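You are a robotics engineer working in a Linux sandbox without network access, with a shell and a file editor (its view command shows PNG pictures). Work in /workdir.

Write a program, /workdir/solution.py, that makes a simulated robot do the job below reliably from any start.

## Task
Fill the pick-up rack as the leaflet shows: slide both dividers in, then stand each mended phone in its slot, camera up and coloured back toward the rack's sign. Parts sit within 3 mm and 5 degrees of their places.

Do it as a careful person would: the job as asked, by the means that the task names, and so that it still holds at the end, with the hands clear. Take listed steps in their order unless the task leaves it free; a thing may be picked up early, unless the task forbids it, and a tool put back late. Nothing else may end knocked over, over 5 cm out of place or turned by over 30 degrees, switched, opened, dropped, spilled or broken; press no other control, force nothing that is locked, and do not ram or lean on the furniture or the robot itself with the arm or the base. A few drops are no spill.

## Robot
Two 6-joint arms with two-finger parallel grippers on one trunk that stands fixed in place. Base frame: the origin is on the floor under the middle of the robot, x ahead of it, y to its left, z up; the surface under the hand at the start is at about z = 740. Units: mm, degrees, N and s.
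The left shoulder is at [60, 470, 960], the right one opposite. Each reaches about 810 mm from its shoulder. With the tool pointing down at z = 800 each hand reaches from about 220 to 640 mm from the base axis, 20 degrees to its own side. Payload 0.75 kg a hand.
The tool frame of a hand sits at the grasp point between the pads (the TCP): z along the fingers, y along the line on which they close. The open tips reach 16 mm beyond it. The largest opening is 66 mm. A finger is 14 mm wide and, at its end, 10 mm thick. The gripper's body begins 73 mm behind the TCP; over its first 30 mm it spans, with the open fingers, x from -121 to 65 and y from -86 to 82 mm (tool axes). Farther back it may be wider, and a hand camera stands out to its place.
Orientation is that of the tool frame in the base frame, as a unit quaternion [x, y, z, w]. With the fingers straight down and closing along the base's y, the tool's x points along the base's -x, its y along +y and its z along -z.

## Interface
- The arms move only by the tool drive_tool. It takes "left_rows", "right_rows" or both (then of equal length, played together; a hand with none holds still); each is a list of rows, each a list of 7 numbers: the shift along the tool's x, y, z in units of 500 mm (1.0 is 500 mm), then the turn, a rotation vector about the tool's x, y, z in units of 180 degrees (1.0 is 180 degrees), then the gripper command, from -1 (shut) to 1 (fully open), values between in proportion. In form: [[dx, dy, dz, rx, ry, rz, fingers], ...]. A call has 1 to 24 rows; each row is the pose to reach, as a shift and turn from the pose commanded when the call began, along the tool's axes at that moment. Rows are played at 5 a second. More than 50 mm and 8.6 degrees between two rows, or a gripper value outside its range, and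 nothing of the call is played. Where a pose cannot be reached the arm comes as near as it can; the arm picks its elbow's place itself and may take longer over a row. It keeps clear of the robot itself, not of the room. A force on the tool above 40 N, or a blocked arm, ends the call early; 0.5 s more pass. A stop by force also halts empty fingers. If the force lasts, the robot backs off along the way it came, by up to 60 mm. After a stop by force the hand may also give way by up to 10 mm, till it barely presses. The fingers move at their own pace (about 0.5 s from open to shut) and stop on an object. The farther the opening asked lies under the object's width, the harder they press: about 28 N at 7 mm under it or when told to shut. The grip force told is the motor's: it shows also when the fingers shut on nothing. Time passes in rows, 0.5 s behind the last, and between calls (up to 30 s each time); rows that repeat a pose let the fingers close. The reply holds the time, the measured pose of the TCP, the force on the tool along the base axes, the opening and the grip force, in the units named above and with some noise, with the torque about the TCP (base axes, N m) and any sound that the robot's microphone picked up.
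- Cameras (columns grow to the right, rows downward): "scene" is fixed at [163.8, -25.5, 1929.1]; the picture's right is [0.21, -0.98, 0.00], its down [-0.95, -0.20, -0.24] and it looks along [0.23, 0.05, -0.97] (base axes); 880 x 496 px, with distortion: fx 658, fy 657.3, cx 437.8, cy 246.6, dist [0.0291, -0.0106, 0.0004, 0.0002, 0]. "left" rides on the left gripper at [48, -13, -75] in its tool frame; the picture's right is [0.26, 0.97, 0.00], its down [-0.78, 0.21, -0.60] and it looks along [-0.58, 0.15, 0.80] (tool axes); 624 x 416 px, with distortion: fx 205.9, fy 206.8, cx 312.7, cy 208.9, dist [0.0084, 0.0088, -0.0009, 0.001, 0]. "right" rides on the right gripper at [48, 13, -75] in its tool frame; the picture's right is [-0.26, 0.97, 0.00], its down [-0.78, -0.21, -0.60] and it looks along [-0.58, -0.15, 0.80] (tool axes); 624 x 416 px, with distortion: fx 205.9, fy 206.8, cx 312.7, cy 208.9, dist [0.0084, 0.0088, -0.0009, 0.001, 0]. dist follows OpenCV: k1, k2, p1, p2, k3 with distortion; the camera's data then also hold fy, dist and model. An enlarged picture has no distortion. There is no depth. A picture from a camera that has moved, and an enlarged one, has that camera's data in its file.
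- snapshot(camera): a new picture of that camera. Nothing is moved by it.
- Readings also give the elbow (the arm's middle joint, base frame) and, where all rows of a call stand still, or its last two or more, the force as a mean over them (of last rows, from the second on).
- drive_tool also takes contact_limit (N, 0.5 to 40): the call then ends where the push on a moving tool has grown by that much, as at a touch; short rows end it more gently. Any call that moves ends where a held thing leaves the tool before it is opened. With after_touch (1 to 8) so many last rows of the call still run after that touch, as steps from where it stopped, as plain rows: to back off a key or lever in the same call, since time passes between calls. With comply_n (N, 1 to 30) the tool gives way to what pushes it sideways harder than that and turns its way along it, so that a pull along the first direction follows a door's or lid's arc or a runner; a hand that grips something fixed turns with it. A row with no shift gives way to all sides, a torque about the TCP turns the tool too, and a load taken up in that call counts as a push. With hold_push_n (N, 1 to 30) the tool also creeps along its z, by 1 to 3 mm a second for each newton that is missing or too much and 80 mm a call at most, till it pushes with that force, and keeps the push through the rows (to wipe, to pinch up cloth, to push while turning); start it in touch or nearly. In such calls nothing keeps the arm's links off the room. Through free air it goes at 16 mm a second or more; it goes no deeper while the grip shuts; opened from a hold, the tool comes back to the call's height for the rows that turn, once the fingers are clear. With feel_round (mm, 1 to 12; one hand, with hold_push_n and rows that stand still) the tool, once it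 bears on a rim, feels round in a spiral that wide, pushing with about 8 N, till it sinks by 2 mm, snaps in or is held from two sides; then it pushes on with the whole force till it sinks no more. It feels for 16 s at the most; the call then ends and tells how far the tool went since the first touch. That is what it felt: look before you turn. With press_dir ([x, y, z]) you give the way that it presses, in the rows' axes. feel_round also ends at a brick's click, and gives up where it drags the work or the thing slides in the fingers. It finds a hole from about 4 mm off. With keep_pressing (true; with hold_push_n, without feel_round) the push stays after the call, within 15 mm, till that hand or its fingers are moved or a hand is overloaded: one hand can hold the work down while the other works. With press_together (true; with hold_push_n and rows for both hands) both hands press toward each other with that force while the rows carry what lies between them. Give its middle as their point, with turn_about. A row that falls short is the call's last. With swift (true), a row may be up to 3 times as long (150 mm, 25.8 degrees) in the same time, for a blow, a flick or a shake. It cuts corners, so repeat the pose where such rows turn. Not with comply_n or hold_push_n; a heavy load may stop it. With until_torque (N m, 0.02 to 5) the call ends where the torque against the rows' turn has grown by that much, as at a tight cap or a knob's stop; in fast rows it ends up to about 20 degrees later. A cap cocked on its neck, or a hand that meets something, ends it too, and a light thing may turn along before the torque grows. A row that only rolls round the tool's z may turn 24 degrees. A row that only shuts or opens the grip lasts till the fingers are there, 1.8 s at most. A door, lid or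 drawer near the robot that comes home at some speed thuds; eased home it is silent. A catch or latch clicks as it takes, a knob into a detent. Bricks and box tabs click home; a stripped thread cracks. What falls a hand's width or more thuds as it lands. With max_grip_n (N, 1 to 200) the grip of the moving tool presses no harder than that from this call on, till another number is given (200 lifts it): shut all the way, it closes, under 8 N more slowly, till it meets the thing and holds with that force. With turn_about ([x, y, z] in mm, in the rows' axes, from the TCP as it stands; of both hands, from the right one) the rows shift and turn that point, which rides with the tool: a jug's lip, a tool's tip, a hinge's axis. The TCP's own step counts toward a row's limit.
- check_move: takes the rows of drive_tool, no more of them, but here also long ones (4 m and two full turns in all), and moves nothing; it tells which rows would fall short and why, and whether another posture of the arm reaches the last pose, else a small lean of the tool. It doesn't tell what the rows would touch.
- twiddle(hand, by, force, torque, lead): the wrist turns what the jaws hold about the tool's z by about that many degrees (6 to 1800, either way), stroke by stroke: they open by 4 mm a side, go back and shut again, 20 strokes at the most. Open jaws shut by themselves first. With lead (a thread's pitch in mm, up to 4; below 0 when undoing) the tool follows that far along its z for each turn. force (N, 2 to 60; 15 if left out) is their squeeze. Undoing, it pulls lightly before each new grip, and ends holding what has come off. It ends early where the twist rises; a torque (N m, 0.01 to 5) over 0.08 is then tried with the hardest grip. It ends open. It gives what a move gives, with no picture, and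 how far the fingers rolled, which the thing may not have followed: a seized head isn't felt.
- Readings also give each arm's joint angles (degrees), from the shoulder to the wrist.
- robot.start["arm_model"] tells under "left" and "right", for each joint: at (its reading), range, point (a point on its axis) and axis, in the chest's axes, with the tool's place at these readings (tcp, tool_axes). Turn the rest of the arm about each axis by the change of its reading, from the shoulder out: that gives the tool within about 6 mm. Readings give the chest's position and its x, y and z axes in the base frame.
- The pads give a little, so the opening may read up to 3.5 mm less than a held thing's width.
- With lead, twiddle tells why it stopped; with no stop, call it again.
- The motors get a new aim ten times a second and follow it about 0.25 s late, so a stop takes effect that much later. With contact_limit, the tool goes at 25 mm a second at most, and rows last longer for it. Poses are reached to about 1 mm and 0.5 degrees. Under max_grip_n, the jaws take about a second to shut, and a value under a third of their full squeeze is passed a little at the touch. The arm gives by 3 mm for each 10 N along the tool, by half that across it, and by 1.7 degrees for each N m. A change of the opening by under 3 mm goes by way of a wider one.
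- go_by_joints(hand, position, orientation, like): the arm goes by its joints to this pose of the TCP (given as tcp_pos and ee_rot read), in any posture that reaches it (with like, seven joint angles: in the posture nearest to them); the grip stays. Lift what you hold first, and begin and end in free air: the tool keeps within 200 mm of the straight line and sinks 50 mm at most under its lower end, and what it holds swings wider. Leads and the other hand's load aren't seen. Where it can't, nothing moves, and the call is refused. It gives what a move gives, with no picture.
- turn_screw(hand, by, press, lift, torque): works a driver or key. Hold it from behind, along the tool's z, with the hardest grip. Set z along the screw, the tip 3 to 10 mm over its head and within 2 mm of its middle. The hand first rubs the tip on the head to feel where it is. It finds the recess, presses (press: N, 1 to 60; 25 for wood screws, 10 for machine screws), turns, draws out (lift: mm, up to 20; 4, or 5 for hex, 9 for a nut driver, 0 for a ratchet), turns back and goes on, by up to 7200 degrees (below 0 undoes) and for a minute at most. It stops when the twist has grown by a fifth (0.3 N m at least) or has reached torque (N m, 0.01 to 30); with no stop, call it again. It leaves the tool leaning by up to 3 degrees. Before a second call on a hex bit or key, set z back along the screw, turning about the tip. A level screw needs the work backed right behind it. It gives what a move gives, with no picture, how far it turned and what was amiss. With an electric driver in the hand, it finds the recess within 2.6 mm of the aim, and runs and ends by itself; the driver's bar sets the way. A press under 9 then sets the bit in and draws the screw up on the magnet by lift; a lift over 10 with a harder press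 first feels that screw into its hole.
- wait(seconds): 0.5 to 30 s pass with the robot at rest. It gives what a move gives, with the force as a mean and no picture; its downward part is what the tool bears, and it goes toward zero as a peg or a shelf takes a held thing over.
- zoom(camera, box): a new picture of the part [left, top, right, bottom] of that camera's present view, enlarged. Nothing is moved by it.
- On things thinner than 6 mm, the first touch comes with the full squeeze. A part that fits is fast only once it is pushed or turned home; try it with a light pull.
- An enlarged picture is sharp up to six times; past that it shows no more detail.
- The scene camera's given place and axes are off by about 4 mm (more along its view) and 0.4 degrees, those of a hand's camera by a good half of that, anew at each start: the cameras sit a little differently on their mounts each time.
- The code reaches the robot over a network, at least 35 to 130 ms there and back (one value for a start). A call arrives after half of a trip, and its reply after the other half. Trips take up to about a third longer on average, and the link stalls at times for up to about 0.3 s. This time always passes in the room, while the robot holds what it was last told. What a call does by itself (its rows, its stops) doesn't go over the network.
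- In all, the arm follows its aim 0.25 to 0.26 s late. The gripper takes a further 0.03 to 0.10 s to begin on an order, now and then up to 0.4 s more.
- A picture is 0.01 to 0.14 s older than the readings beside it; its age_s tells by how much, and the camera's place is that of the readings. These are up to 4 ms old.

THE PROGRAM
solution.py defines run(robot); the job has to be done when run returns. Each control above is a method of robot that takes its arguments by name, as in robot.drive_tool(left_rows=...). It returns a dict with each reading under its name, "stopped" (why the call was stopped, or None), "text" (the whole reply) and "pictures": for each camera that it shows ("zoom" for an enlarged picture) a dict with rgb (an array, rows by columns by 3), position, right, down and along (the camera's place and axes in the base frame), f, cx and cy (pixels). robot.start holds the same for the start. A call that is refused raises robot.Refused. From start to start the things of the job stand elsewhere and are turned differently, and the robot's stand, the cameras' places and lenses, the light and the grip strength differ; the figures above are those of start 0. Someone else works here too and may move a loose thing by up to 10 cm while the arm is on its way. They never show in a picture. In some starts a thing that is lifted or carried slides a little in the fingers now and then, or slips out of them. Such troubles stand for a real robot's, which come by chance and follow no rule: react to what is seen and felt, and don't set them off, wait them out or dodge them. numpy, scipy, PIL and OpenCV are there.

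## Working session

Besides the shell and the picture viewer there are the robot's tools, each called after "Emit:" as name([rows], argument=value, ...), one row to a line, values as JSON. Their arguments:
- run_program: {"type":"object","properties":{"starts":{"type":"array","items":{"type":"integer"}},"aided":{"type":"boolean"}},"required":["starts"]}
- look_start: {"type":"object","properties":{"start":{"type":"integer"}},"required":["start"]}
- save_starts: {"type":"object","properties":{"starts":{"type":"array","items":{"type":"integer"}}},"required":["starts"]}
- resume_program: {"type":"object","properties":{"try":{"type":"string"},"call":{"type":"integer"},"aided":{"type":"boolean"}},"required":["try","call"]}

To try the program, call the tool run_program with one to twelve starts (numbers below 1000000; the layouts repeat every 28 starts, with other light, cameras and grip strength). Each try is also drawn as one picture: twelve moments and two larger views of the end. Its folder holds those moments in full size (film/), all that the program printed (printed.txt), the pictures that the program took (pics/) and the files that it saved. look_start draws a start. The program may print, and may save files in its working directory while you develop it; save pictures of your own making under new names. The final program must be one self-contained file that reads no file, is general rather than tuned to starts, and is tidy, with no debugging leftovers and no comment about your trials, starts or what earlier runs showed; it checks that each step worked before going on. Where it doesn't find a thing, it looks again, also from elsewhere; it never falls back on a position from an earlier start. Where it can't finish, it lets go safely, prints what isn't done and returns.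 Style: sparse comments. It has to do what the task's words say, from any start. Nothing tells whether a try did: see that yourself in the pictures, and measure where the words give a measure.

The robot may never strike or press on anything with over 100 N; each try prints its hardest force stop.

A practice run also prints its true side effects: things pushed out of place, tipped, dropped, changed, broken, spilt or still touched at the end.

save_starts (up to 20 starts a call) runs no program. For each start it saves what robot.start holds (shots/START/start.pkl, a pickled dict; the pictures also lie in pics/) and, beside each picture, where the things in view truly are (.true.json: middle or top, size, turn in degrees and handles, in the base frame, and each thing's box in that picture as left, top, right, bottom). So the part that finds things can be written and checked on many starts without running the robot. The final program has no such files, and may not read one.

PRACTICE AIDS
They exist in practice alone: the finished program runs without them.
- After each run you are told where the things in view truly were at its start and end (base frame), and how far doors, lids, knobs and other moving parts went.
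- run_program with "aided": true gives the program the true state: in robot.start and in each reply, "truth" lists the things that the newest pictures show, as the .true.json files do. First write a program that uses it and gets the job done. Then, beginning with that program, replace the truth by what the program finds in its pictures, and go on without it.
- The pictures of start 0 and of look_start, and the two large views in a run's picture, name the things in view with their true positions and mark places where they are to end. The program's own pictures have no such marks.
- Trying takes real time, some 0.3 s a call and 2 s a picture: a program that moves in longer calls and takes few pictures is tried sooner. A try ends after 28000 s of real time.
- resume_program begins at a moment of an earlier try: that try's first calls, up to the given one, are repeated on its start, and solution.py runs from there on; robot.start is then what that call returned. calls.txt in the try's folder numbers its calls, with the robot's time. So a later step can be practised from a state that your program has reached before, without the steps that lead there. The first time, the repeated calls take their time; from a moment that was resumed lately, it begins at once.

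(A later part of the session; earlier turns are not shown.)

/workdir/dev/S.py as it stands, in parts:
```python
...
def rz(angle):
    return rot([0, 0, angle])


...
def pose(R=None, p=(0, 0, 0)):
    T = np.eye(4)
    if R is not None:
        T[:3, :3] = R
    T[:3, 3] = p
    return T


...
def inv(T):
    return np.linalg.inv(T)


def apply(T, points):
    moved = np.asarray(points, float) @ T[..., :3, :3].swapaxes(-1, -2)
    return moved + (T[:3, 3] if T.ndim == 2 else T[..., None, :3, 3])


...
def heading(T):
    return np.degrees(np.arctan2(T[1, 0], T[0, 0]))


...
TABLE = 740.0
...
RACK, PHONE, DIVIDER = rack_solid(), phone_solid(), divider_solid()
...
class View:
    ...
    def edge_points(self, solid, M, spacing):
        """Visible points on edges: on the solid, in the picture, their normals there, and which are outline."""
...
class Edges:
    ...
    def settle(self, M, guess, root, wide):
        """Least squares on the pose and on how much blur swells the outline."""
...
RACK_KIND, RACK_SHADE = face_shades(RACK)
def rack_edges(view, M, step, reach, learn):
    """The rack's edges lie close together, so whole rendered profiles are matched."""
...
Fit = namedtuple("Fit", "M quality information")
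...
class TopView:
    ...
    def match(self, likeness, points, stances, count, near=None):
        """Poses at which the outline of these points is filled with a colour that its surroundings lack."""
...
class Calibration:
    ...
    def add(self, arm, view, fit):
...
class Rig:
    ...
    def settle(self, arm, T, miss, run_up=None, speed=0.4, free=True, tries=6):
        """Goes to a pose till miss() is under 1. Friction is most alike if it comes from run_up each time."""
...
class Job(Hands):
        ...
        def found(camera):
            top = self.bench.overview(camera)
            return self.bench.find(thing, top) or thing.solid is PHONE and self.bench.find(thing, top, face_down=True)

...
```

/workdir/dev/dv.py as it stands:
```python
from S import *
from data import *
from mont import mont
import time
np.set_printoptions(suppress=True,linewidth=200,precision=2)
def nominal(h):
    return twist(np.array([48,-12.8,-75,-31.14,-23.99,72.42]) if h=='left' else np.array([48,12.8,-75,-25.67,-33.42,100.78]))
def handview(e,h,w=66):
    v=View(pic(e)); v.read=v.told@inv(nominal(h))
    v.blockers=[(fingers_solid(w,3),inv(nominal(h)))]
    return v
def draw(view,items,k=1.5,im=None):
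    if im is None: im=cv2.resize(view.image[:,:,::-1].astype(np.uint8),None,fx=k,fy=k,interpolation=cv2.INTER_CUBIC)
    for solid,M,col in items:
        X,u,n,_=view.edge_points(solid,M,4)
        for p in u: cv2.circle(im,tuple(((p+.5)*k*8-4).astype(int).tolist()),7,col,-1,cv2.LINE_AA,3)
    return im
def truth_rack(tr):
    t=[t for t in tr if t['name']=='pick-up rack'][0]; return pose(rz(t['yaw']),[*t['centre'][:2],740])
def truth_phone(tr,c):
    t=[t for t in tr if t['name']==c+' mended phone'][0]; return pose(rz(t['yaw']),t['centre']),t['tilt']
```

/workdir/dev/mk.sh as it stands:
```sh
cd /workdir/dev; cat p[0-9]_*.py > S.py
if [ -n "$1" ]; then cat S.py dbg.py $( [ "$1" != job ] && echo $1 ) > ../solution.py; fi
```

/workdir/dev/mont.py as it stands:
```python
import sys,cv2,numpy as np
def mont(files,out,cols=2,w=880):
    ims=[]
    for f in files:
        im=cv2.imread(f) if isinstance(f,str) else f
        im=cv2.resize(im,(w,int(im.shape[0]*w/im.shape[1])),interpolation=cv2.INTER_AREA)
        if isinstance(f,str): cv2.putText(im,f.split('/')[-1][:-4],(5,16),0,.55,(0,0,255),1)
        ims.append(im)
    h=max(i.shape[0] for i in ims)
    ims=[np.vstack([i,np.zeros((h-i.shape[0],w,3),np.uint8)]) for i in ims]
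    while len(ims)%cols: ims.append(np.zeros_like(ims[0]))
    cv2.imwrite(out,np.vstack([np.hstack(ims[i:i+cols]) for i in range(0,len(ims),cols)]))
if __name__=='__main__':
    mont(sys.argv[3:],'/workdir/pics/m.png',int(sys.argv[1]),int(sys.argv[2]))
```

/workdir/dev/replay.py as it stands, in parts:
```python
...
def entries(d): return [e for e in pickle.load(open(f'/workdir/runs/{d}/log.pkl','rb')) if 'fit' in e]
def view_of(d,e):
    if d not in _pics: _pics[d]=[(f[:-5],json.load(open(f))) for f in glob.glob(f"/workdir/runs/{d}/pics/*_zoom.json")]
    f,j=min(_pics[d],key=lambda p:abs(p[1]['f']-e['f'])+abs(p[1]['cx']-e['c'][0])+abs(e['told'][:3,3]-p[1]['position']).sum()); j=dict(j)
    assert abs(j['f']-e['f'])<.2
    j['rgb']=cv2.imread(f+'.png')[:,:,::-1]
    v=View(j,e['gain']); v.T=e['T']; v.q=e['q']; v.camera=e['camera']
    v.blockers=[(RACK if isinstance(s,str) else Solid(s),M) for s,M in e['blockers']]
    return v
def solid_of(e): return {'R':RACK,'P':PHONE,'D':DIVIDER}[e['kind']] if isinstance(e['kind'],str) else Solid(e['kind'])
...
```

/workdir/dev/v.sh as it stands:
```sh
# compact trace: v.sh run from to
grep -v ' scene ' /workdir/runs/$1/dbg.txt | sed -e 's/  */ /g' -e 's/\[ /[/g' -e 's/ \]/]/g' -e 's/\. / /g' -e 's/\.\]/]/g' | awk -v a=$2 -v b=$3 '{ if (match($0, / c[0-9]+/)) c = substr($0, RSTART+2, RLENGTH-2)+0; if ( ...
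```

```bash
cd /workdir/runs; for s in 1 5; do echo == $s; grep -n -B6 -A1 "refused" 017_start$s/dbg.txt | sed -e 's/  */ /g' | cut -c1-200 | head -50; done
```

```text
== 1
1641- f612 c1035 right rack q 0.53 d [ 1.6 0.5 1.6 0.6 0.1 -0. ] err [-1.6 -1.1 3.4] yaw 0.2 (tilt 1/0)
1642- line c1036 right off [-1.4 -0.7 -2.5 0.3 0.2 -0.1] F [22. 15.4 1.1] w 18.0
1643- line c1037 right off [ -1.3 -3.1 -20.9 2.4 -0.3 -0.3] F [ 9.3 6.6 24.8] w 18.3
1644- line c1038 right off [ -1.4 -3.4 -21. 2.5 -0.4 0.2] F [ 2.7 1.8 23.7] w 18.3
1645- line c1039 right off [ -1.5 -4.1 -21. 2.7 -0.4 0.1] F [ 9. 5.7 26.1] w 18.3
1646- grip c1039 right 18.0 w 18.3 0.6
1647:Trying again: a move was refused: row 1 steps farther than a row can; nothing moved.
1648- > recover 1040 t 1372.8
1649- grip c1041 right 28.3 w 28.5 0.4
1650:Leaving it for later: a move was refused: row 1 steps farther than a row can; nothing moved.
1651- MOVED c1043 white mended phone [516.0, -164.0, 847.0] -64.0 -> [520.0, -163.0, 847.0] -64.0 tilt 87
1652- grip c1043 right 38.5 w 38.9 0.3
1653:Trying again: a move was refused: row 1 steps farther than a row can; nothing moved.
1654- > recover 1044 t 1375.5
--
1701- f628 c1081 right rack q 0.35 d [ 0.8 0.2 -0.5 0.3 0.3 -0. ] err [-1.8 -0.6 1. ] yaw 0.1 (tilt 0/0)
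1702- line c1082 right off [0.4 0.1 0.1 0.2 0.1 0.3] F [24.1 10.1 0.2] w 17.7
1703- line c1083 right off [ -0. 3.4 -23.3 -2.4 -0.1 0.1] F [11.7 4. 29.2] w 18.7
1704- line c1084 right off [ -0.2 3.6 -23.6 -2.7 -0.4 -0.1] F [-1. -1. 25.] w 18.6
1705- line c1085 right off [ 0.2 3.6 -23.6 -2.7 -0.3 -0.1] F [ 1.1 -0.5 24.6] w 18.4
1706- grip c1085 right 18.0 w 18.4 1.1
1707:Trying again: a move was refused: row 1 steps farther than a row can; nothing moved.
1708- > recover 1086 t 1437.2
--
1749- line c1116 right off [1.6 0.5 0.5 0.1 0.3 0.1] F [ 2.5 -0.1 6.3] w 18.3
1750- MOVED c1117 purple mended phone [517.0, -348.0, 811.0] -64.0 -> [521.0, -346.0, 810.0] -64.0 tilt 86
1751- line c1117 right off [ 1.6 7.2 -21.4 -2.7 -0.4 -0. ] F [11.1 3. 27.1] w 18.3
1752- line c1118 right off [ 1.5 7.6 -21.4 -2.8 -0.5 -0.2] F [11.2 3.4 27.5] w 18.3
1753- line c1119 right off [ 1.5 7.6 -21.4 -2.8 -0.5 -0.3] F [ 2.3 1.5 24.3] w 18.3
1754- grip c1119 right 18.0 w 18.3 0.1
1755:Trying again: a move was refused: row 1 steps farther than a row can; nothing moved.
1756- > recover 1120 t 1486.7
1757- grip c1121 right 28.3 w 28.5 0.8
1758:Trying again: a move was refused: row 1 steps farther than a row can; nothing moved.
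1759- > recover 1122 t 1488.1
1760- MOVED c1123 black mended phone [555.0, -333.0, 828.0] -64.0 -> [558.0, -331.0, 829.0] -64.0 tilt 86
1761- MOVED c1123 purple mended phone [521.0, -346.0, 810.0] -64.0 -> [516.0, -349.0, 810.0] -64.0 tilt 91
1762- grip c1123 right 38.5 w 37.9 0.0
1763:Trying again: a move was refused: row 1 steps farther than a row can; nothing moved.
1764- > recover 1124 t 1489.4
--
1775- line c1134 right off [ 0. -1.1 1.1 0.3 0.1 -0. ] F [-3.1 -1.6 4.7] w 18.1
1776- MOVED c1135 purple mended phone [516.0, -349.0, 810.0] -64.0 -> [520.0, -347.0, 811.0] -64.0 tilt 92
1777- line c1135 right off [ 0.5 8. -22.1 -2.8 -0.4 -0. ] F [15.2 4.8 29.2] w 17.8
1778- line c1136 right off [ 0.1 8.2 -22.9 -3. -0.6 -0. ] F [11.6 2.8 27.6] w 17.7
1779- line c1137 right off [ 0.1 8.2 -22.9 -3. -0.6 -0. ] F [14.3 3.4 28.6] w 17.7
1780- grip c1137 right 18.0 w 17.7 0.0
1781:Trying again: a move was refused: row 1 steps farther than a row can; nothing moved.
1782- > recover 1138 t 1507.0
1783- grip c1139 right 27.7 w 27.9 0.3
== 5
686- f278 c503 right rack q 0.79 d [-1. 0.8 0.5 -1.3 0.4 -0.1] err [-1.1 -0.6 2.7] yaw -0.2 (tilt 1/0)
687- line c504 right off [-0.5 -0.5 0.2 -0. -0.4 -0.2] F [-15.3 -7.2 -1.1] w 17.7
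688- line c505 right off [ -1.9 5.3 -21.2 -2.4 -0.2 0.1] F [11.3 8.4 30.7] w 18.2
689- line c506 right off [ -1.7 5.8 -21.8 -2.9 -0. 0. ] F [12.3 6.5 32.2] w 18.2
690- line c507 right off [ -2. 5.2 -21.3 -2.8 -0.1 0.2] F [ 4.6 2.6 26.3] w 18.2
691- grip c507 right 18.0 w 18.2 0.5
692:Trying again: a move was refused: row 1 steps farther than a row can; nothing moved.
693- > recover 508 t 644.2
694- MOVED c509 white mended phone [458.0, -240.0, 847.0] -56.0 -> [462.0, -237.0, 847.0] -56.0 tilt 85
695- grip c509 right 28.2 w 28.4 0.0
696:Trying again: a move was refused: row 1 steps farther than a row can; nothing moved.
697- > recover 510 t 645.4
698- MOVED c511 green mended phone [428.0, -263.0, 829.0] -56.0 -> [425.0, -265.0, 828.0] -56.0 tilt 92
699- grip c511 right 38.4 w 38.1 0.7
700:Trying again: a move was refused: row 1 steps farther than a row can; nothing moved.
701- > recover 512 t 646.5
702- MOVED c513 pick-up rack [471.0, -333.0, 788.0] -56.0 -> [474.0, -331.0, 788.0] -56.0 tilt 0
703- grip c513 right 48.1 w 47.1 0.0
704:Trying again: a move was refused: row 1 steps farther than a row can; nothing moved.
705- > recover 514 t 647.8
--
726- f291 c529 right rack q 0.80 d [ 0.2 -0.3 -0.8 0.2 0. -0.1] err [-1.8 -1.1 2. ] yaw 0.1 (tilt 0/0)
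727- line c530 right off [ 1.9 -0.8 1. -0. -0.4 -0.1] F [2.8 1.9 6.1] w 18.3
728- line c531 right off [ 0.9 2.7 -21.6 -2. -0.3 -0.1] F [ 8.8 5.2 33.7] w 19.9
729- line c532 right off [ 1.1 2.9 -21.8 -2.7 -0. -0.1] F [ 4. 2.7 35.3] w 19.9
730- line c533 right off [ 0.8 3. -22.5 -2.8 -0.1 -0. ] F [-6.7 -2.8 29.3] w 19.8
731- grip c533 right 18.0 w 19.8 2.9
732:Leaving it for later: a move was refused: row 1 steps farther than a row can; nothing moved.
733- grip c535 right 29.8 w 29.8 0.7
734:Trying again: a move was refused: row 1 steps farther than a row can; nothing moved.
735- > recover 536 t 672.2
736- MOVED c537 green mended phone [431.0, -261.0, 828.0] -57.0 -> [428.0, -263.0, 828.0] -57.0 tilt 92
737- grip c537 right 39.8 w 40.0 0.9
738:Trying again: a move was refused: row 1 steps farther than a row can; nothing moved.
739- > recover 538 t 673.5
740- MOVED c539 pick-up rack [474.0, -331.0, 788.0] -56.0 -> [476.0, -328.0, 788.0] -57.0 tilt 0
741- MOVED c539 blue mended phone [506.0, -310.0, 847.0] -55.0 -> [510.0, -308.0, 846.0] -57.0 tilt 90
742- MOVED c539 pink mended phone [472.0, -331.0, 829.0] -56.0 -> [475.0, -328.0, 828.0] -57.0 tilt 90
743- grip c539 right 50.0 w 48.5 0.1
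744:Trying again: a move was refused: row 1 steps farther than a row can; nothing moved.
745- > recover 540 t 674.8
```

```bash
cd /workdir/dev; sh v.sh 017_start5 440 506 190 | tail -75
```

```text
 f236 c453 right green phone q 0.69 col 1.2 d [2.4 0.5 0.4 -0.4 -0.4 2.7] err [0.2 -3.7 0.5] yaw 0.0 (tilt 89/89)
 f237 c453 right green phone q 0.70 col 1.2 d [2.5 0.7 0.4 -0.4 -0.4 2.8] err [0.3 -3.8 0.8] yaw 0.1 (tilt 89/89)
 f238 c454 right rack q 0.64 d [0.2 1.1 1.7 -0.1 0.2 0] err [0.6 -1.8 1.9] yaw -0.1 (tilt 0/0)
 line c455 right off [-2.8 0.1 -3.2 -0 -0.2 -0.1] F [2 1 6.4] w 8.1 foot [-3.1 -0.2 67.5]
 line c456 right off [1.5 0.5 0.2 -0 -0.1 -0] F [1.4 1.7 5.8] w 8.1 foot [1.3 -0.5 47.9]
 line c457 right off [0.1 -0.2 -0.6 0.1 -0.1 0.1] F [1.8 0.9 5.4] w 8.1 foot [0 0.3 40.8]
 line c458 right off [-0.4 -0.3 -0.4 0.1 0.3 -0.1] F [2.2 0.5 5.6] w 8.1 foot [0.1 0.6 6.5]
 > seat 458 t 592.4 green phone
 f239 c459 right green phone q 0.69 col 1.3 d [-1.2 -0.1 -0.4 0.2 -0 -0.8] err [-1 -0.6 -0.3] yaw 0.4 (tilt 89/90)
 f240 c459 right green phone q 0.71 col 1.3 d [-1.4 -0.7 -0.5 0.2 0 -0.8] err [-1.1 -0.4 -0.8] yaw 0.4 (tilt 89/90)
 f241 c460 right rack q 0.60 d [0.4 -0.1 0.9 0.4 0.1 0] err [0.5 -2.5 2.8] yaw -0.1 (tilt 0/0)
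 f242 c460 right rack q 0.60 d [0.5 0.4 1.4 1.2 0.7 -0.1] err [0.7 -3.1 3.3] yaw -0.2 (tilt 1/0)
 line c461 right off [-1.5 -0.2 -0.1 0.1 -0 -0.1] F [17 9.5 -0.2] w 8.1 foot [-1.6 0.4 5.1]
 line c462 right off [-0.1 0.4 -0.3 0.1 -0 0.1] F [7.7 4.6 -0.7] w 8.1 foot [-0.2 -0.1 5.3]
 line c463 right off [1.6 -0.3 0.1 0.3 0.2 0.1] F [2.7 0.7 6.7] w 8.1 foot [2 0.9 -2.6]
 f243 c464 right green phone q 0.71 col 1.5 d [1.3 0.3 -0.3 0.3 -0 1.9] err [0.7 -3.6 0.7] yaw -0.2 (tilt 89/90)
 f244 c464 right green phone q 0.74 col 1.4 d [-1.3 -0.5 -0.4 0.2 -0 -1] err [-0.7 -1.3 -0.3] yaw -0.2 (tilt 90/90)
 f245 c465 right rack q 0.60 d [0.5 -0.1 0.2 0.4 -0.2 -0] err [0.4 -3 2.9] yaw -0.1 (tilt 1/0)
 f246 c465 right rack q 0.60 d [0.2 0.3 0.8 0.9 -0.5 0] err [0 -2.5 3.5] yaw -0.1 (tilt 1/0)
 line c466 right off [-0.5 0.5 1.4 -0.2 -0.1 -0] F [-0.2 0.3 -5.5] w 8.1 foot [-0.8 -0.9 3.6]
 line c467 right off [0.6 -0.6 -1.8 0.1 0 -0] F [3.6 2.5 8.5] w 8.1 foot [0.7 0.8 -0.7]
 f247 c468 right green phone q 0.73 col 1.2 d [-1.1 -0.2 -0.3 0.2 -0.1 -0.8] err [-1 -1 -0.6] yaw -0.1 (tilt 89/90)
 f248 c468 right green phone q 0.73 col 1.2 d [-1.3 -0.5 -0.4 0.2 0 -0.8] err [-1 -0.8 -0.9] yaw 0.0 (tilt 89/90)
 f249 c469 right rack q 0.60 d [-0.2 0 0.3 0.4 0 -0.1] err [-0 -3 3.2] yaw -0.2 (tilt 1/0)
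 f250 c469 right rack q 0.59 d [0.1 0.3 0.4 0.8 0.4 -0.2] err [0.3 -3.6 3.3] yaw -0.3 (tilt 1/0)
 line c470 right off [-1 -2.2 -0.3 0.3 0.2 -0.1] F [15.9 8.6 -0.3] w 8.1 foot [-0.5 2.8 5.3]
 line c471 right off [-1.2 0.2 -0.6 0.1 -0.2 -0] F [7.3 5.3 -1.4] w 8.1 foot [-1.6 0.1 5.6]
 line c472 right off [0.9 0.8 0.9 0 -0 -0.1] F [0.3 1 -5.3] w 8.1 foot [0.9 -0.5 15.1]
 line c473 right off [1.6 -1.5 1.7 0.1 0.1 0.1] F [2.6 0.8 5.3] w 8.1 foot [1.9 1.7 3.3]
 line c474 right off [-0.2 -0.1 1.6 0 -0.1 0.1] F [16 8.5 0.1] w 8.1 foot [-0.4 0.1 3.4]
 line c475 right off [-0.5 -1.7 0.3 0.4 -0 -0] F [1.9 0.1 11.1] w 8.1 foot [-0.6 2.6 -2.8]
 f251 c476 right green phone q 0.72 col 1.4 d [-1.2 0.3 -0.2 0.1 0.1 -0.7] err [-0.8 -0.4 -0.4] yaw 0.0 (tilt 89/91)
 f252 c476 right green phone q 0.73 col 1.4 d [-1.2 -0.6 -0.2 0 0 -0.9] err [-0.7 -0.3 -1.2] yaw -0.0 (tilt 89/91)
 f253 c477 right rack q 0.55 d [-1.3 0.4 0.3 0.2 -0.3 0.2] err [-0.8 -1.6 3.5] yaw 0.1 (tilt 1/0)
 f254 c477 right rack q 0.57 d [-1.5 0.5 0.2 0.3 -0.3 0.3] err [-0.8 -1.5 3.4] yaw 0.2 (tilt 1/0)
 grip c478 right 18.0 w 17.9 0.2
 line c479 right off [0.7 0.9 -1.5 0.3 0.3 0.1] F [0.1 -0.2 -10.3] w 17.9
 > review 479 t 607.9 green phone
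 go c479-480 right at [441.2 -376.9 1002.8] q [7 0 102 14 67 -47] off [-2.1 -1.1 -1.2 -0.1 -0.8 0.1] w 17.9
 f255 c481 right rack q 0.62 d [1.1 0 -1 1.9 -1.4 -0.5] err [-2.1 -2.5 2.4] yaw -0.5 (tilt 4/0)
 f256 c481 right rack q 0.63 d [1.2 0 -0.8 2 -1.7 -0.5] err [-2.3 -2.3 2.6] yaw -0.6 (tilt 4/0)
 f257 c481 right white phone q 0.59 col 2.9 d [2.7 -0 -4.4 -3.8 -0.1 -0.1] err [0.7 -0.6 2.1] yaw -0.6 (tilt 89/90)
 CHECK white phone [1.1 4.4 -0] 4.6 mm 3.8 deg TRUE [-0.4 -1.5 -0.5] tilt 90
 f258 c481 right blue phone q 0.56 col 0.5 d [2.6 0 -2.7 -2.3 -0.3 -0] err [-2.9 -3.4 4.8] yaw -0.7 (tilt 89/90)
 CHECK blue phone [3.6 2.1 0] 4.2 mm 2.3 deg TRUE [1.6 -0.1 -0.5] tilt 90
 f259 c481 right orange phone q 0.70 col 0.8 d [0.3 -0 -2 -1.5 -0.4 -0] err [-5.7 -2.9 7.4] yaw -0.9 (tilt 88/90)
 CHECK orange phone [0.7 3 -0] 3.1 mm 1.5 deg TRUE [0.6 2.3 -0.5] tilt 90
 f260 c481 right green phone q 0.72 col 1.0 d [3.6 -0.1 -4.4 -4 -0.6 -0.1] err [0.4 -3.1 0] yaw -1.1 (tilt 89/90)
 CHECK green phone [4.7 5.4 -0.1] 7.2 mm 4.0 deg TRUE [1.6 2.1 -0.5] tilt 90
 f261 c481 right pink phone q 0.75 col 1.2 d [3.2 -0.1 -3.4 -3.2 -0 -0.2] err [-0.8 -3 2.5] yaw -0.5 (tilt 90/90)
 CHECK pink phone [2.4 3 -0.1] 3.9 mm 3.2 deg TRUE [0 0 -0.5] tilt 90
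 f262 c481 right black phone q 0.59 col 1.9 d [1.5 -0.1 -2.8 -2.2 0 0.1] err [-2 -2.2 5.2] yaw -0.5 (tilt 89/90)
 CHECK black phone [3 2.4 -0.1] 3.8 mm 2.2 deg TRUE [1.7 -0.7 -0.5] tilt 90
 > straighten 481 t 610.9 green phone
 grip c481 right 18.0 w 17.9 0.1
 go c481-482 right at [426.9 -258.7 932] q [31 17 93 -3 71 -90] off [1.2 0.8 1 -0.1 0.4 -0.4] w 17.9
 line c483 right off [0.1 1.2 0.1 -0.1 0.4 -0.1] F [2.8 1.1 6] w 17.9
 f263 c484 right rack q 0.67 d [0 1.5 2 -1.3 1 0.4] err [0.4 -1.7 4.5] yaw -0.1 (tilt 2/0)
 line c485 right off [-2.1 0.6 1.5 -0 -0.1 0.3] F [-15.2 -7.7 -2.1] w 17.9
 line c486 right off [-0.5 -4 -20.2 1.9 -0 0.2] F [3.7 4.6 37.9] w 20.6
 line c487 right off [-0.5 -4.1 -20.7 2.2 -0 -0] F [-3.6 1.6 32.3] w 19.7
 line c488 right off [-0.5 -4.7 -21 2.5 0 -0] F [5.2 6.1 36.6] w 19.7
 grip c488 right 18.0 w 19.7 4.1
 line c489 right off [-1.7 -2.1 -1.3 0.1 0.3 -0.5] F [0.1 -0.9 -8.8] w 17.7
Trying again: the fingers do not get round the green phone.
 > recover 489 t 622.1
 go c489-491 right at [290 -700 1030] q [-45 -6 103 1 83 2] off [-1.5 0.3 3.3 -1.4 0.6 0.1] w 17.7
 > straighten 500 t 628.2 green phone
 grip c500 right 18.0 w 17.7 0.1
 go c500-501 right at [433.4 -267 934.1] q [30 17 91 -2 73 88] off [3.4 0.9 -0.4 -0.2 -0.6 -0.2] w 17.7
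 line c502 right off [3.8 0.7 -1.2 -0.2 -0.3 -0.7] F [1.5 2.4 5.2] w 17.7
 f278 c503 right rack q 0.79 d [-1 0.8 0.5 -1.3 0.4 -0.1] err [-1.1 -0.6 2.7] yaw -0.2 (tilt 1/0)
 line c504 right off [-0.5 -0.5 0.2 -0 -0.4 -0.2] F [-15.3 -7.2 -1.1] w 17.7
 line c505 right off [-1.9 5.3 -21.2 -2.4 -0.2 0.1] F [11.3 8.4 30.7] w 18.2
 line c506 right off [-1.7 5.8 -21.8 -2.9 -0 0] F [12.3 6.5 32.2] w 18.2
```

```bash
cd /workdir/runs/017_start5; python3 ../../dev/mont.py 2 900 f256_c481.jpg f260_c481.jpg; grep -c CHECK dbg.txt
```

```text
86
```

View /workdir/pics/m.png

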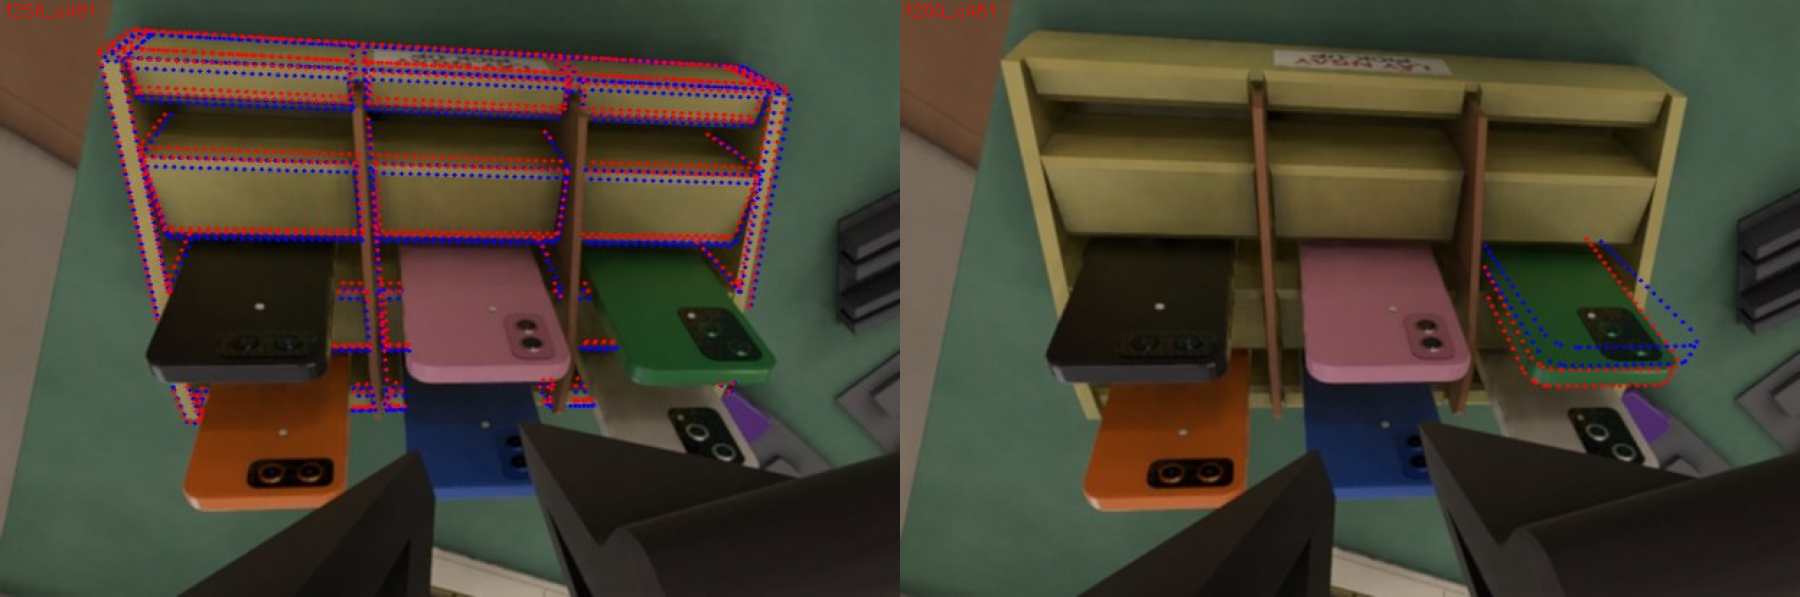

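```bash
cd /workdir/dev; cat > t50.py <<'E'
import re,sys,glob,numpy as np
np.set_printoptions(suppress=True,precision=1,linewidth=200)
num=lambda s:np.array([float(x) for x in s.split()])
for d in sorted(glob.glob('/workdir/runs/%s_*'%sys.argv[1])):
    last=None;E=[];out=[];mode=''
    for l in open(d+'/dbg.txt'):
        if l.startswith(' > straighten'): mode='S'
        if l.startswith(' > insert'): mode=''
        m=re.match(r' > seat \d+ t \S+ (.*)',l)
        if m:last=m.group(1).strip()
        m=re.match(r'  CHECK (\w+ \w+) \[(.*?)\] (\S+) mm (\S+) deg TRUE \[(.*?)\] tilt (\d+)',l)
        if m:
            e,t=num(m.group(2)),num(m.group(5))
            if 'phone' in m.group(1):E.append(e-t)
            if m.group(1)==last: out.append('%s%s est(%.1f,%.1f) true(%.1f,%.1f) %s'%(mode,last[:3],e[0],e[1],t[0],t[1],m.group(6)));last=None
    E=np.array(E)
    print(d[-10:],len(E),'rms',np.sqrt((E**2).mean(0)) if len(E) else '', 'p90',np.percentile(abs(E),90,axis=0) if len(E) else '')
    print('   '+' | '.join(out))
E
python3 t50.py 017
```

```text
017_start0 0 rms  p90 
   
017_start1 199 rms [1.5 3.  0.5] p90 [2.7 4.8 0.5]
   rig est(0.4,-0.3) true(-0.6,-0.0) 0 | lef est(0.5,0.1) true(-0.3,0.5) 0 | ora est(-3.3,-2.7) true(-1.1,1.1) 90 | Sora est(1.1,-2.8) true(2.1,0.6) 90 | Sora est(-0.2,-2.9) true(1.2,1.1) 90 | Sora est(4.1,1.4) true(3.4,1.1) 90 | Sora est(-2.1,-2.0) true(-0.6,2.0) 90 | whi est(-0.3,0.2) true(-0.2,-1.5) 90 | blu est(-3.6,1.4) true(-4.0,2.0) 90 | Sblu est(1.2,-1.2) true(1.4,1.6) 90 | bla est(0.8,0.2) true(1.1,-0.1) 90 | gre est(-0.4,-1.0) true(-1.1,-2.2) 90 | pin est(-2.8,-0.4) true(-2.7,-0.9) 90 | Spin est(-0.2,0.9) true(-0.5,1.3) 90 | pur est(-1.5,-1.1) true(-2.0,-0.8) 90 | red est(-0.4,3.2) true(-1.2,-1.1) 90 | Sred est(-0.8,-0.4) true(-1.2,-1.1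) 90 | yel est(0.3,-4.1) true(-0.0,-1.1) 90 | Syel est(2.2,-0.9) true(2.2,-1.1) 90 | Syel est(-1.5,-4.0) true(-2.3,-1.2) 90 | Syel est(0.2,-1.0) true(-0.0,-1.1) 90 | Sora est(0.3,-2.6) true(1.6,2.0) 90 | Sora est(-1.0,-3.3) true(1.2,1.1) 90 | Sora est(0.2,-2.6) true(2.5,1.5) 90 | Sblu est(0.1,-3.8) true(0.5,-0.2) 90 | Sblu est(1.5,0.7) true(0.9,0.7) 90 | Sgre est(2.4,3.9) true(-0.7,-1.3) 90 | Sgre est(-0.9,4.9) true(-4.3,0.5) 90 | Sgre est(-1.8,4.3) true(-6.0,-0.9) 90 | Syel est(-2.3,-0.4) true(-2.5,-0.2) 90 | Sora est(-3.2,-2.8) true(-0.8,1.0) 90 | Sora est(-1.3,-2.0) true(1.9,1.8) 90 | Sgre est(-0.9,0.5) true(-0.7,1.0) 90 | Syel est(0.8,4.5) true(0.8,0.7) 90
17_start10 88 rms [1.1 1.4 0.5] p90 [1.4 2.4 0.5]
   rig est(-0.2,0.4) true(0.8,0.3) 0 | lef est(0.1,0.8) true(1.0,0.5) 0 | ora est(1.1,-0.5) true(1.2,-1.3) 90 | blu est(-1.3,-1.5) true(-1.4,-2.3) 90 | whi est(0.1,0.1) true(0.5,-1.4) 90 | bla est(0.5,0.5) true(1.2,-0.7) 90 | gre est(0.1,-1.0) true(0.0,-2.1) 90 | pur est(1.3,0.0) true(1.6,-1.0) 90 | yel est(-4.1,-3.9) true(-5.5,-1.8) 90 | Syel est(-1.4,-0.3) true(-1.4,-1.1) 90 | red est(0.6,1.3) true(1.1,1.2) 90 | Sora est(-0.4,-3.0) true(3.5,0.9) 90 | Sora est(0.5,-3.4) true(3.9,-0.0) 90 | Sora est(2.4,-0.2) true(3.0,-0.4) 90 | Sora est(1.1,0.4) true(1.7,0.1) 90 | pin est(-1.0,0.3) true(-0.9,-0.4) 90 | blu est(0.4,-1.0) true(0.4,-1.5) 90
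017_start2 0 rms  p90 
   
017_start5 84 rms [1.  1.2 0.5] p90 [1.3 1.5 0.5]
   rig est(0.1,0.1) true(0.7,0.3) 0 | lef est(0.5,-0.3) true(0.1,-0.9) 0 | ora est(3.0,1.4) true(3.1,0.6) 90 | Sora est(0.2,1.3) true(0.6,2.3) 90 | blu est(0.9,-1.2) true(1.0,-0.9) 90 | whi est(-1.0,-1.1) true(-0.4,-1.5) 90 | bla est(1.5,-0.4) true(1.7,-0.7) 90 | pin est(-2.4,-0.8) true(-1.9,-1.1) 90 | Spin est(-0.7,-0.4) true(0.0,0.0) 90 | gre est(4.7,5.4) true(1.6,2.1) 90 | pur est(2.0,0.8) true(1.8,-0.7) 90 | yel est(-0.2,0.1) true(0.5,0.0) 90 | red est(-0.4,1.1) true(0.5,1.1) 90 | Swhi est(-2.1,0.2) true(-1.6,-1.3) 90 | Sgre est(1.4,1.7) true(1.0,1.4) 90
017_start9 45 rms [0.6 0.9 0.5] p90 [1.  1.3 0.5]
   rig est(-0.0,-0.1) true(-0.6,-0.0) 0 | lef est(0.3,0.1) true(-0.1,0.8) 0 | ora est(0.8,0.5) true(0.2,-0.5) 90 | blu est(0.1,0.7) true(-0.1,-0.3) 90 | whi est(-0.7,-0.5) true(-0.4,-1.5) 90 | bla est(-1.5,0.8) true(-1.2,-0.1) 90 | pin est(-1.7,1.2) true(-2.1,0.9) 90 | gre est(-0.9,-0.8) true(-1.7,-1.1) 90 | pur est(-1.0,-0.6) true(-1.2,-1.2) 90 | yel est(0.9,-0.2) true(-0.0,-1.1) 90 | red est(1.1,0.9) true(-0.2,0.5) 90
```

```bash
cd /workdir/runs; for s in 1 5 10 9; do echo == $s; grep ' scene rack' 017_start$s/dbg.txt | sed -e 's/  */ /g' | cut -c1-140 | awk 'NR<4 || NR%3==0' | head -16; done; cat ../dev/rp.py ../dev/replay.py
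```

```text
== 1
 f001 c5 scene rack q 0.26 d [-10.4 5.2 9.9 -1.3 2.6 1.4] err [-8. -8. 10.4] yaw 179.4 (tilt 3/0)
 f002 c5 scene rack q 0.76 d [-0.4 8.4 0.6 0.2 0.3 2.5] err [2. 5.5 1.1] yaw 0.5 (tilt 0/0)
 f025 c24 scene rack q 0.75 d [ 0. 0.1 -0.1 0. -0. -0. ] err [2. 5.5 1. ] yaw 0.5 (tilt 0/0)
 f230 c465 scene rack q 0.73 d [-0.5 -0.8 -0. -0.3 -0. 0.2] err [-1.6 0.8 0.9] yaw 0.5 (tilt 0/0)
 f597 c992 scene rack q 0.77 d [-3. -3.3 -4. -2.5 0.9 0.5] err [-2.2 0.3 1.4] yaw 0.1 (tilt 0/0)
 f609 c1031 scene rack q 0.78 d [-1.3 -1.4 -0.8 -0.4 -0.4 -0.1] err [-2.3 0.4 1.8] yaw 0.2 (tilt 0/0)
 f621 c1068 scene rack q 0.78 d [ 0. 0. -0.1 0. -0. -0. ] err [-2.1 0.4 1.4] yaw 0.2 (tilt 0/0)
 f633 c1103 scene rack q 0.78 d [-0.3 -0.3 0.3 -0.3 0.4 0. ] err [-2.2 0.4 1.7] yaw 0.2 (tilt 0/0)
 f647 c1172 scene rack q 0.78 d [-0.7 1.9 -3.7 0.8 0.4 -0.4] err [-0.9 0.4 -0.7] yaw 0.1 (tilt 0/0)
 f751 c1336 scene rack q 0.78 d [-1.2 -2.9 -0.5 -3. 0.9 -0.1] err [-1.5 0.1 1.6] yaw 0.5 (tilt 0/0)
 f763 c1357 scene rack q 0.79 d [ 0. 0.1 -0.2 -0. -0. -0. ] err [-1.4 0.1 1.4] yaw 0.5 (tilt 0/0)
== 5
 f001 c5 scene rack q 0.35 d [ -0.7 -1.5 -15.7 3.9 1.4 -1.3] err [ -4.8 -11.4 -15.3] yaw 179.7 (tilt 4/0)
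 f002 c5 scene rack q 0.71 d [-0.6 13.3 4.6 0.4 -0.6 -1. ] err [ 1.5 -6.1 5. ] yaw -0.0 (tilt 1/0)
 f020 c20 scene rack q 0.69 d [-0.2 0. 0.6 0. 0.1 -0. ] err [ 1.4 -6. 5.6] yaw -0.0 (tilt 1/0)
 f264 c493 scene rack q 0.52 d [-1.2 -1.9 -2.7 0.7 0.4 -0.1] err [-2.1 -2.3 1.7] yaw -0.1 (tilt 3/0)
 f267 c494 scene rack q 0.19 d [-4.8 7.3 -7.1 -0.2 -0.6 3.8] err [224.8 235.4 -6.6] yaw 151.8 (tilt 1/0)
 f270 c496 scene rack q 0.55 d [ 2. -1.1 1.7 2.6 -0.3 -0. ] err [-2.3 -2.3 2.2] yaw -0.1 (tilt 3/0)
 f273 c497 scene rack q 0.09 d [ 2. 2.6 1.4 0. 0.4 -0.8] err [-156.5 899.2 1.9] yaw 71.2 (tilt 0/0)
 f281 c520 scene rack q 0.15 d [ 1.4 -4.2 -2.3 0.2 -0.5 3.2] err [225.6 238.9 -1.9] yaw -27.8 (tilt 1/0)
 f284 c521 scene rack q 0.30 d [ -6.6 -13.8 24.5 -0.6 -0.3 3.6] err [246. 443.6 25. ] yaw 152.6 (tilt 1/0)
 f292 c545 scene rack q 0.52 d [-1.6 5.6 1.3 2.4 0.1 -1.7] err [-3.6 -1.9 3.2] yaw 0.4 (tilt 3/0)
 f295 c546 scene rack q 0.26 d [-5.5 9.4 -1.5 -2.5 -0.4 3.9] err [214.7 229.7 -1.1] yaw 154.9 (tilt 3/0)
 f298 c548 scene rack q 0.51 d [ 1.5 -0.9 2.2 2.7 -0.2 -0.7] err [-3.5 -1.9 2.6] yaw 0.3 (tilt 3/0)
 f301 c549 scene rack q 0.09 d [ 0.2 3.3 5.1 -0.1 0.4 0.3] err [-162. 891.9 5.6] yaw 75.3 (tilt 0/0)
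== 10
 f001 c5 scene rack q 0.39 d [ 0.3 -0.5 -16.7 -1.7 0.5 -0.8] err [ 2.4 4. -16.2] yaw -179.8 (tilt 2/0)
 f002 c5 scene rack q 0.70 d [-0.7 -3.7 0.4 0.2 -0.1 -0.8] err [1.3 1.3 0.9] yaw 0.2 (tilt 0/0)
 f018 c18 scene rack q 0.70 d [-0. -0. 0.1 0. 0. -0. ] err [1.2 1.2 1.1] yaw 0.2 (tilt 0/0)
 f184 c341 scene rack q 0.61 d [0.4 0.2 1.3 0. 0. 0.1] err [0.3 0.4 1.9] yaw 0.1 (tilt 0/0)
 f195 c362 scene rack q 0.61 d [ 0. 0. -0.1 0. 0. 0. ] err [0.3 0.4 1.8] yaw 0.1 (tilt 0/0)
 f214 c398 scene rack q 0.61 d [-0. -0. 0.2 -0. 0. 0. ] err [0.3 0.4 1.9] yaw 0.1 (tilt 0/0)
 f225 c417 scene rack q 0.61 d [ 0. -0. -0. -0. -0. -0.] err [0.3 0.4 1.9] yaw 0.1 (tilt 0/0)
 f471 c782 scene rack q 0.67 d [-0.1 -0. 0.2 -0. 0. 0. ] err [0.5 0.4 1.4] yaw 0.0 (tilt 0/0)
 f520 c860 scene rack q 0.60 d [-0.7 -1.3 -3.4 2.8 -0.6 -0.1] err [0. 0.6 1.7] yaw -0.2 (tilt 0/0)
== 9
 f001 c5 scene rack q 0.45 d [ 6.5 7.7 -32.4 4.6 -0.3 -0.3] err [ 1.7 0.7 -32. ] yaw 179.7 (tilt 5/0)
 f002 c5 scene rack q 0.75 d [-0.1 -3.3 4.7 -0.1 -0.5 -0.2] err [ 6.5 -2.5 5.2] yaw -0.2 (tilt 0/0)
 f020 c20 scene rack q 0.69 d [ 0.1 -0. -0.3 0.1 -0. 0. ] err [ 6.5 -2.7 4.8] yaw -0.2 (tilt 0/0)
 f154 c287 scene rack q 0.74 d [-3.4 -0.5 6. -2. 0.4 -0.2] err [0.9 2.5 6.7] yaw -0.3 (tilt 2/0)
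from replay import *
import sys
ims=[]
for a in sys.argv[1:]:
    d,ns=a.split(':'); d=d if '_' in d else '016_start'+d
    for e in entries(d):
        if str(e['n']) in ns.split(','):
            v=view_of(d,e); f=refit(v,e); s=solid_of(e)
            print(d,e['n'],'old %.2f new %.2f'%(e['fit'][1],f.quality),untwist(inv(e['fit'][0])@f.M),'sd',np.sqrt(np.diag(inv(f.information+inv(e['args'][1]@e['args'][1].T)))))
            im=draw(v,[(s,e['fit'][0],(255,0,0)),(s,f.M,(0,0,255))],1); cv2.putText(im,str(e['n']),(5,20),0,.7,(0,0,255),2); ims.append(im)
mont(ims,'/workdir/pics/m.png',3,640)
from dv import *
import json,glob,pickle
_pics={}
def entries(d): return [e for e in pickle.load(open(f'/workdir/runs/{d}/log.pkl','rb')) if 'fit' in e]
def view_of(d,e):
    if d not in _pics: _pics[d]=[(f[:-5],json.load(open(f))) for f in glob.glob(f"/workdir/runs/{d}/pics/*_zoom.json")]
    f,j=min(_pics[d],key=lambda p:abs(p[1]['f']-e['f'])+abs(p[1]['cx']-e['c'][0])+abs(e['told'][:3,3]-p[1]['position']).sum()); j=dict(j)
    assert abs(j['f']-e['f'])<.2
    j['rgb']=cv2.imread(f+'.png')[:,:,::-1]
    v=View(j,e['gain']); v.T=e['T']; v.q=e['q']; v.camera=e['camera']
    v.blockers=[(RACK if isinstance(s,str) else Solid(s),M) for s,M in e['blockers']]
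    return v
def solid_of(e): return {'R':RACK,'P':PHONE,'D':DIVIDER}[e['kind']] if isinstance(e['kind'],str) else Solid(e['kind'])
def refit(v,e): return fit_rack(v,*e['args']) if solid_of(e) is RACK else fit_outline(v,solid_of(e),*e['args'])
if __name__=='__main__':
    import sys
    d=sys.argv[1]; ims=[]
    for e in entries(d):
        if str(e['n']) in sys.argv[2:]:
            v=view_of(d,e); f=refit(v,e); s=solid_of(e)
            print(e['n'],'old %.2f new %.2f'%(e['fit'][1],f.quality),'col %.1f'%unlike(tone(v.colour_of(s,f.M)),tone(e['args'][-1])) if s is not RACK else '',untwist(inv(e['args'][0])@f.M),'sd',np.sqrt(np.diag(inv(f.information+1e-4*np.eye(6)))))
            im=draw(v,[(s,e['args'][0],(255,0,0)),(s,f.M,(0,0,255))],1); cv2.putText(im,str(e['n']),(5,20),0,.7,(0,0,255),2); ims.append(im)
    mont(ims,'/workdir/pics/m.png',3,600)
```

```bash
cd /workdir/dev; sh mk.sh; cat dv.py; cat > t51.py <<'E'
from replay import *
import sys
d,n=sys.argv[1],int(sys.argv[2]); x0,y0,x1,y1=map(int,sys.argv[3:7])
e=[e for e in entries(d) if e['n']==n][0]; v=view_of(d,e); print(v.size,v.f)
im=np.clip(v.image[y0:y1,x0:x1,::-1]*1.5,0,255).astype(np.uint8); k=1500//(x1-x0)
im=cv2.resize(im,None,fx=k,fy=k,interpolation=cv2.INTER_CUBIC)
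for M,c in (e['args'][0],(255,0,0)),(e['fit'][0],(0,0,255)):
    for p in v.edge_points(solid_of(e),M,9)[1]: cv2.circle(im,tuple(((p-[x0,y0]+.5)*k).astype(int).tolist()),2,c,-1)
cv2.imwrite('/workdir/pics/m.png',im)
E
python3 t51.py 017_start5 255 40 0 640 330
```

```text
from S import *
from data import *
from mont import mont
import time
np.set_printoptions(suppress=True,linewidth=200,precision=2)
def nominal(h):
    return twist(np.array([48,-12.8,-75,-31.14,-23.99,72.42]) if h=='left' else np.array([48,12.8,-75,-25.67,-33.42,100.78]))
def handview(e,h,w=66):
    v=View(pic(e)); v.read=v.told@inv(nominal(h))
    v.blockers=[(fingers_solid(w,3),inv(nominal(h)))]
    return v
def draw(view,items,k=1.5,im=None):
    if im is None: im=cv2.resize(view.image[:,:,::-1].astype(np.uint8),None,fx=k,fy=k,interpolation=cv2.INTER_CUBIC)
    for solid,M,col in items:
        X,u,n,_=view.edge_points(solid,M,4)
        for p in u: cv2.circle(im,tuple(((p+.5)*k*8-4).astype(int).tolist()),7,col,-1,cv2.LINE_AA,3)
    return im
def truth_rack(tr):
    t=[t for t in tr if t['name']=='pick-up rack'][0]; return pose(rz(t['yaw']),[*t['centre'][:2],740])
def truth_phone(tr,c):
    t=[t for t in tr if t['name']==c+' mended phone'][0]; return pose(rz(t['yaw']),t['centre']),t['tilt']
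[624 414] 395.0
```

View /workdir/pics/m.png

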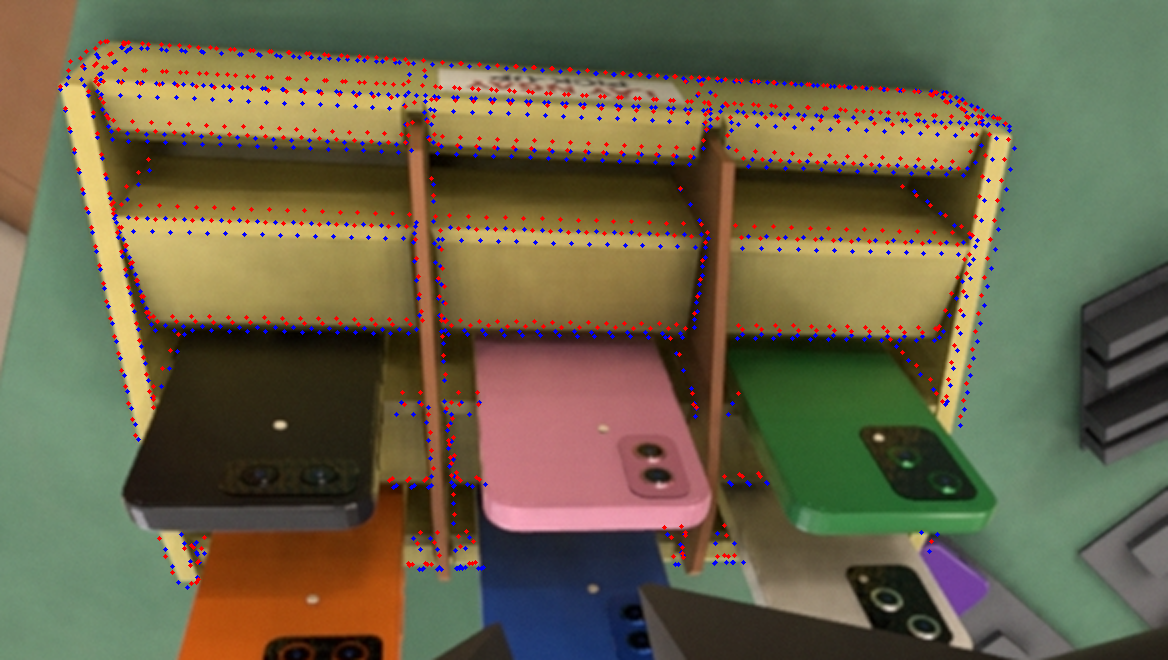

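```bash
cd /workdir/dev; cat > t52.py <<'E'
from replay import *
import S,sys
def fr(view,guess,root,plan):
    M=guess
    for step,reach,learn in plan:
        edges=rack_edges(view,M,step,reach,learn)
        M=edges.settle(M,guess,root,reach*.6)
    return Fit(M,edges.found.mean(),edges.information)
def tilt(v,M):
    T=v.T@M; return T[:3,2][:2]*57.3, T[2,3]
for a in sys.argv[1:]:
    d,ns=a.split(':')
    for e in entries(d):
        if str(e['n']) in ns.split(','):
            v=view_of(d,e); g,root=e['args']
            T=v.T@g; mid=apply(T,[0,0,50]); L=inv(v.T)@pose(rz(heading(T)),[*mid[:2],TABLE])
            for name,G in ('last',g),('level',L):
              for plan in [((2.5,6,False),(1.6,5,False),(1,5,True),(1,3,True)),((2.5,6,False),(1.6,5,True),(1,5,True),(1,3,True)),((1.6,5,True),(1,5,True),(1,3,True))]:
                t=time.time();f=fr(v,G,root,plan); print(e['n'],name,'q %.2f'%f.quality,tilt(v,f.M),'%.2fs'%(time.time()-t))
print(RACK_SHADE); print([RACK.planes[list(RACK_KIND).index(k)] for k in range(len(RACK_SHADE))])
E
python3 t52.py 017_start5:255,264
```

```text
255 last q 0.62 (array([-3.7 , -0.23]), np.float64(741.9947709976532)) 0.22s
255 last q 0.68 (array([-0.41,  0.27]), np.float64(740.4308292036999)) 0.23s
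255 last q 0.68 (array([-0.39,  0.25]), np.float64(740.3586671955775)) 0.17s
255 level q 0.61 (array([-3.21, -0.65]), np.float64(741.2411141265194)) 0.23s
255 level q 0.67 (array([-0.17,  0.11]), np.float64(740.0945169444924)) 0.26s
255 level q 0.68 (array([-0.24,  0.17]), np.float64(740.1784838872081)) 0.19s
264 last q 0.57 (array([-2.53, -1.06]), np.float64(741.6602338861969)) 0.33s
264 last q 0.66 (array([-0.22,  0.16]), np.float64(741.9544843192252)) 0.29s
264 last q 0.66 (array([-0.24,  0.15]), np.float64(741.819407714218)) 0.22s
264 level q 0.67 (array([-0.21,  0.09]), np.float64(741.5082756478539)) 0.27s
264 level q 0.67 (array([-0.11,  0.08]), np.float64(741.9108297609823)) 0.27s
264 level q 0.66 (array([-0.15,  0.11]), np.float64(741.6105673896166)) 0.18s
[0.52 0.66 0.78 0.52 0.66 0.78 1.   0.52 1.   0.52 0.66 0.78 0.52 0.66 0.78]
[array([ -1. ,   0. ,  -0. , 122.7]), array([  -1.,    0.,   -0., -129.]), array([  -0.91,   -0.  ,    0.42, -149.28]), array([  0.,  -1.,   0., -57.]), array([  0. ,  -1. ,   0. , -58.3]), array([  0.  ,  -0.77,   0.64, -22.39]), array([  0.  ,  -0.43,   0.9 , -70.31]), array([-0. , -0. , -1. ,  3.5]), array([  0.,   0.,   1., -97.]), array([  0.,   1.,  -0., -57.]), array([  0. ,   1. ,  -0. , -58.3]), array([  -0.  ,    0.77,    0.64, -102.6 ]), array([  1. ,   0. ,  -0. , 122.7]), array([   1.,    0.,   -0., -129.]), array([ 0.91, -0.  ,  0.42,  1.99])]
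```

```bash
cd /workdir/dev; cat > t53.py <<'E'
# collect rack-fit cases with the last true rack pose
from replay import *
import re
cases=[]
for d in ['017_start1','017_start5','017_start10','017_start9','017_start0','017_start2']:
    lines={int(m.group(1)):m for m in (re.match(r'  f(\d+) c\d+ (\w+) rack q (\S+) d \[.*?\] err \[(.*?)\] yaw (\S+)',l) for l in open(f'/workdir/runs/{d}/dbg.txt')) if m}
    seen=set()
    for e in entries(d):
        if e['n'] in lines and e['call'] not in seen and e['call']>6:
            m=lines[e['n']]; err=np.array([float(x) for x in m.group(4).split()])
            if abs(err).max()>25: continue
            seen.add(e['call'])
            T=e['T']@e['fit'][0]; mid=apply(T,[0,0,48.5])-err
            e['true']=pose(rz(heading(T)-float(m.group(5))),[*mid[:2],740]); e['d']=d
            cases.append(e)
print(len(cases)); pickle.dump(cases,open('rackcases.pkl','wb'))
import collections; print(collections.Counter((e['d'],e['camera']) for e in cases))
E
python3 t53.py; ls /workdir/runs/017_start1/pics | head -8; ls /workdir/runs/017_start1/pics | wc -l; cat /workdir/runs/017_start1/pics/$(ls /workdir/runs/017_start1/pics | grep zoom.json | head -1)
```

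```text
472
Counter({('017_start1', 'right'): 183, ('017_start5', 'right'): 81, ('017_start10', 'right'): 81, ('017_start9', 'right'): 51, ('017_start1', 'scene'): 26, ('017_start10', 'scene'): 13, ('017_start5', 'scene'): 10, ('017_start2', 'scene'): 8, ('017_start0', 'right'): 6, ('017_start9', 'scene'): 5, ('017_start2', 'right'): 5, ('017_start0', 'scene'): 3})
000_left.json
000_left.png
000_right.json
000_right.png
000_scene.json
000_scene.png
004_zoom.json
004_zoom.png
808
{"position": [72.9, -126.0, 1774.0], "right": [0.2984, -0.9544, 0.0], "down": [-0.8719, -0.2726, -0.4069], "along": [0.3884, 0.1214, -0.9135], "f": 696.7, "cx": 450.2, "cy": 234.1, "age_s": 0.016}
```

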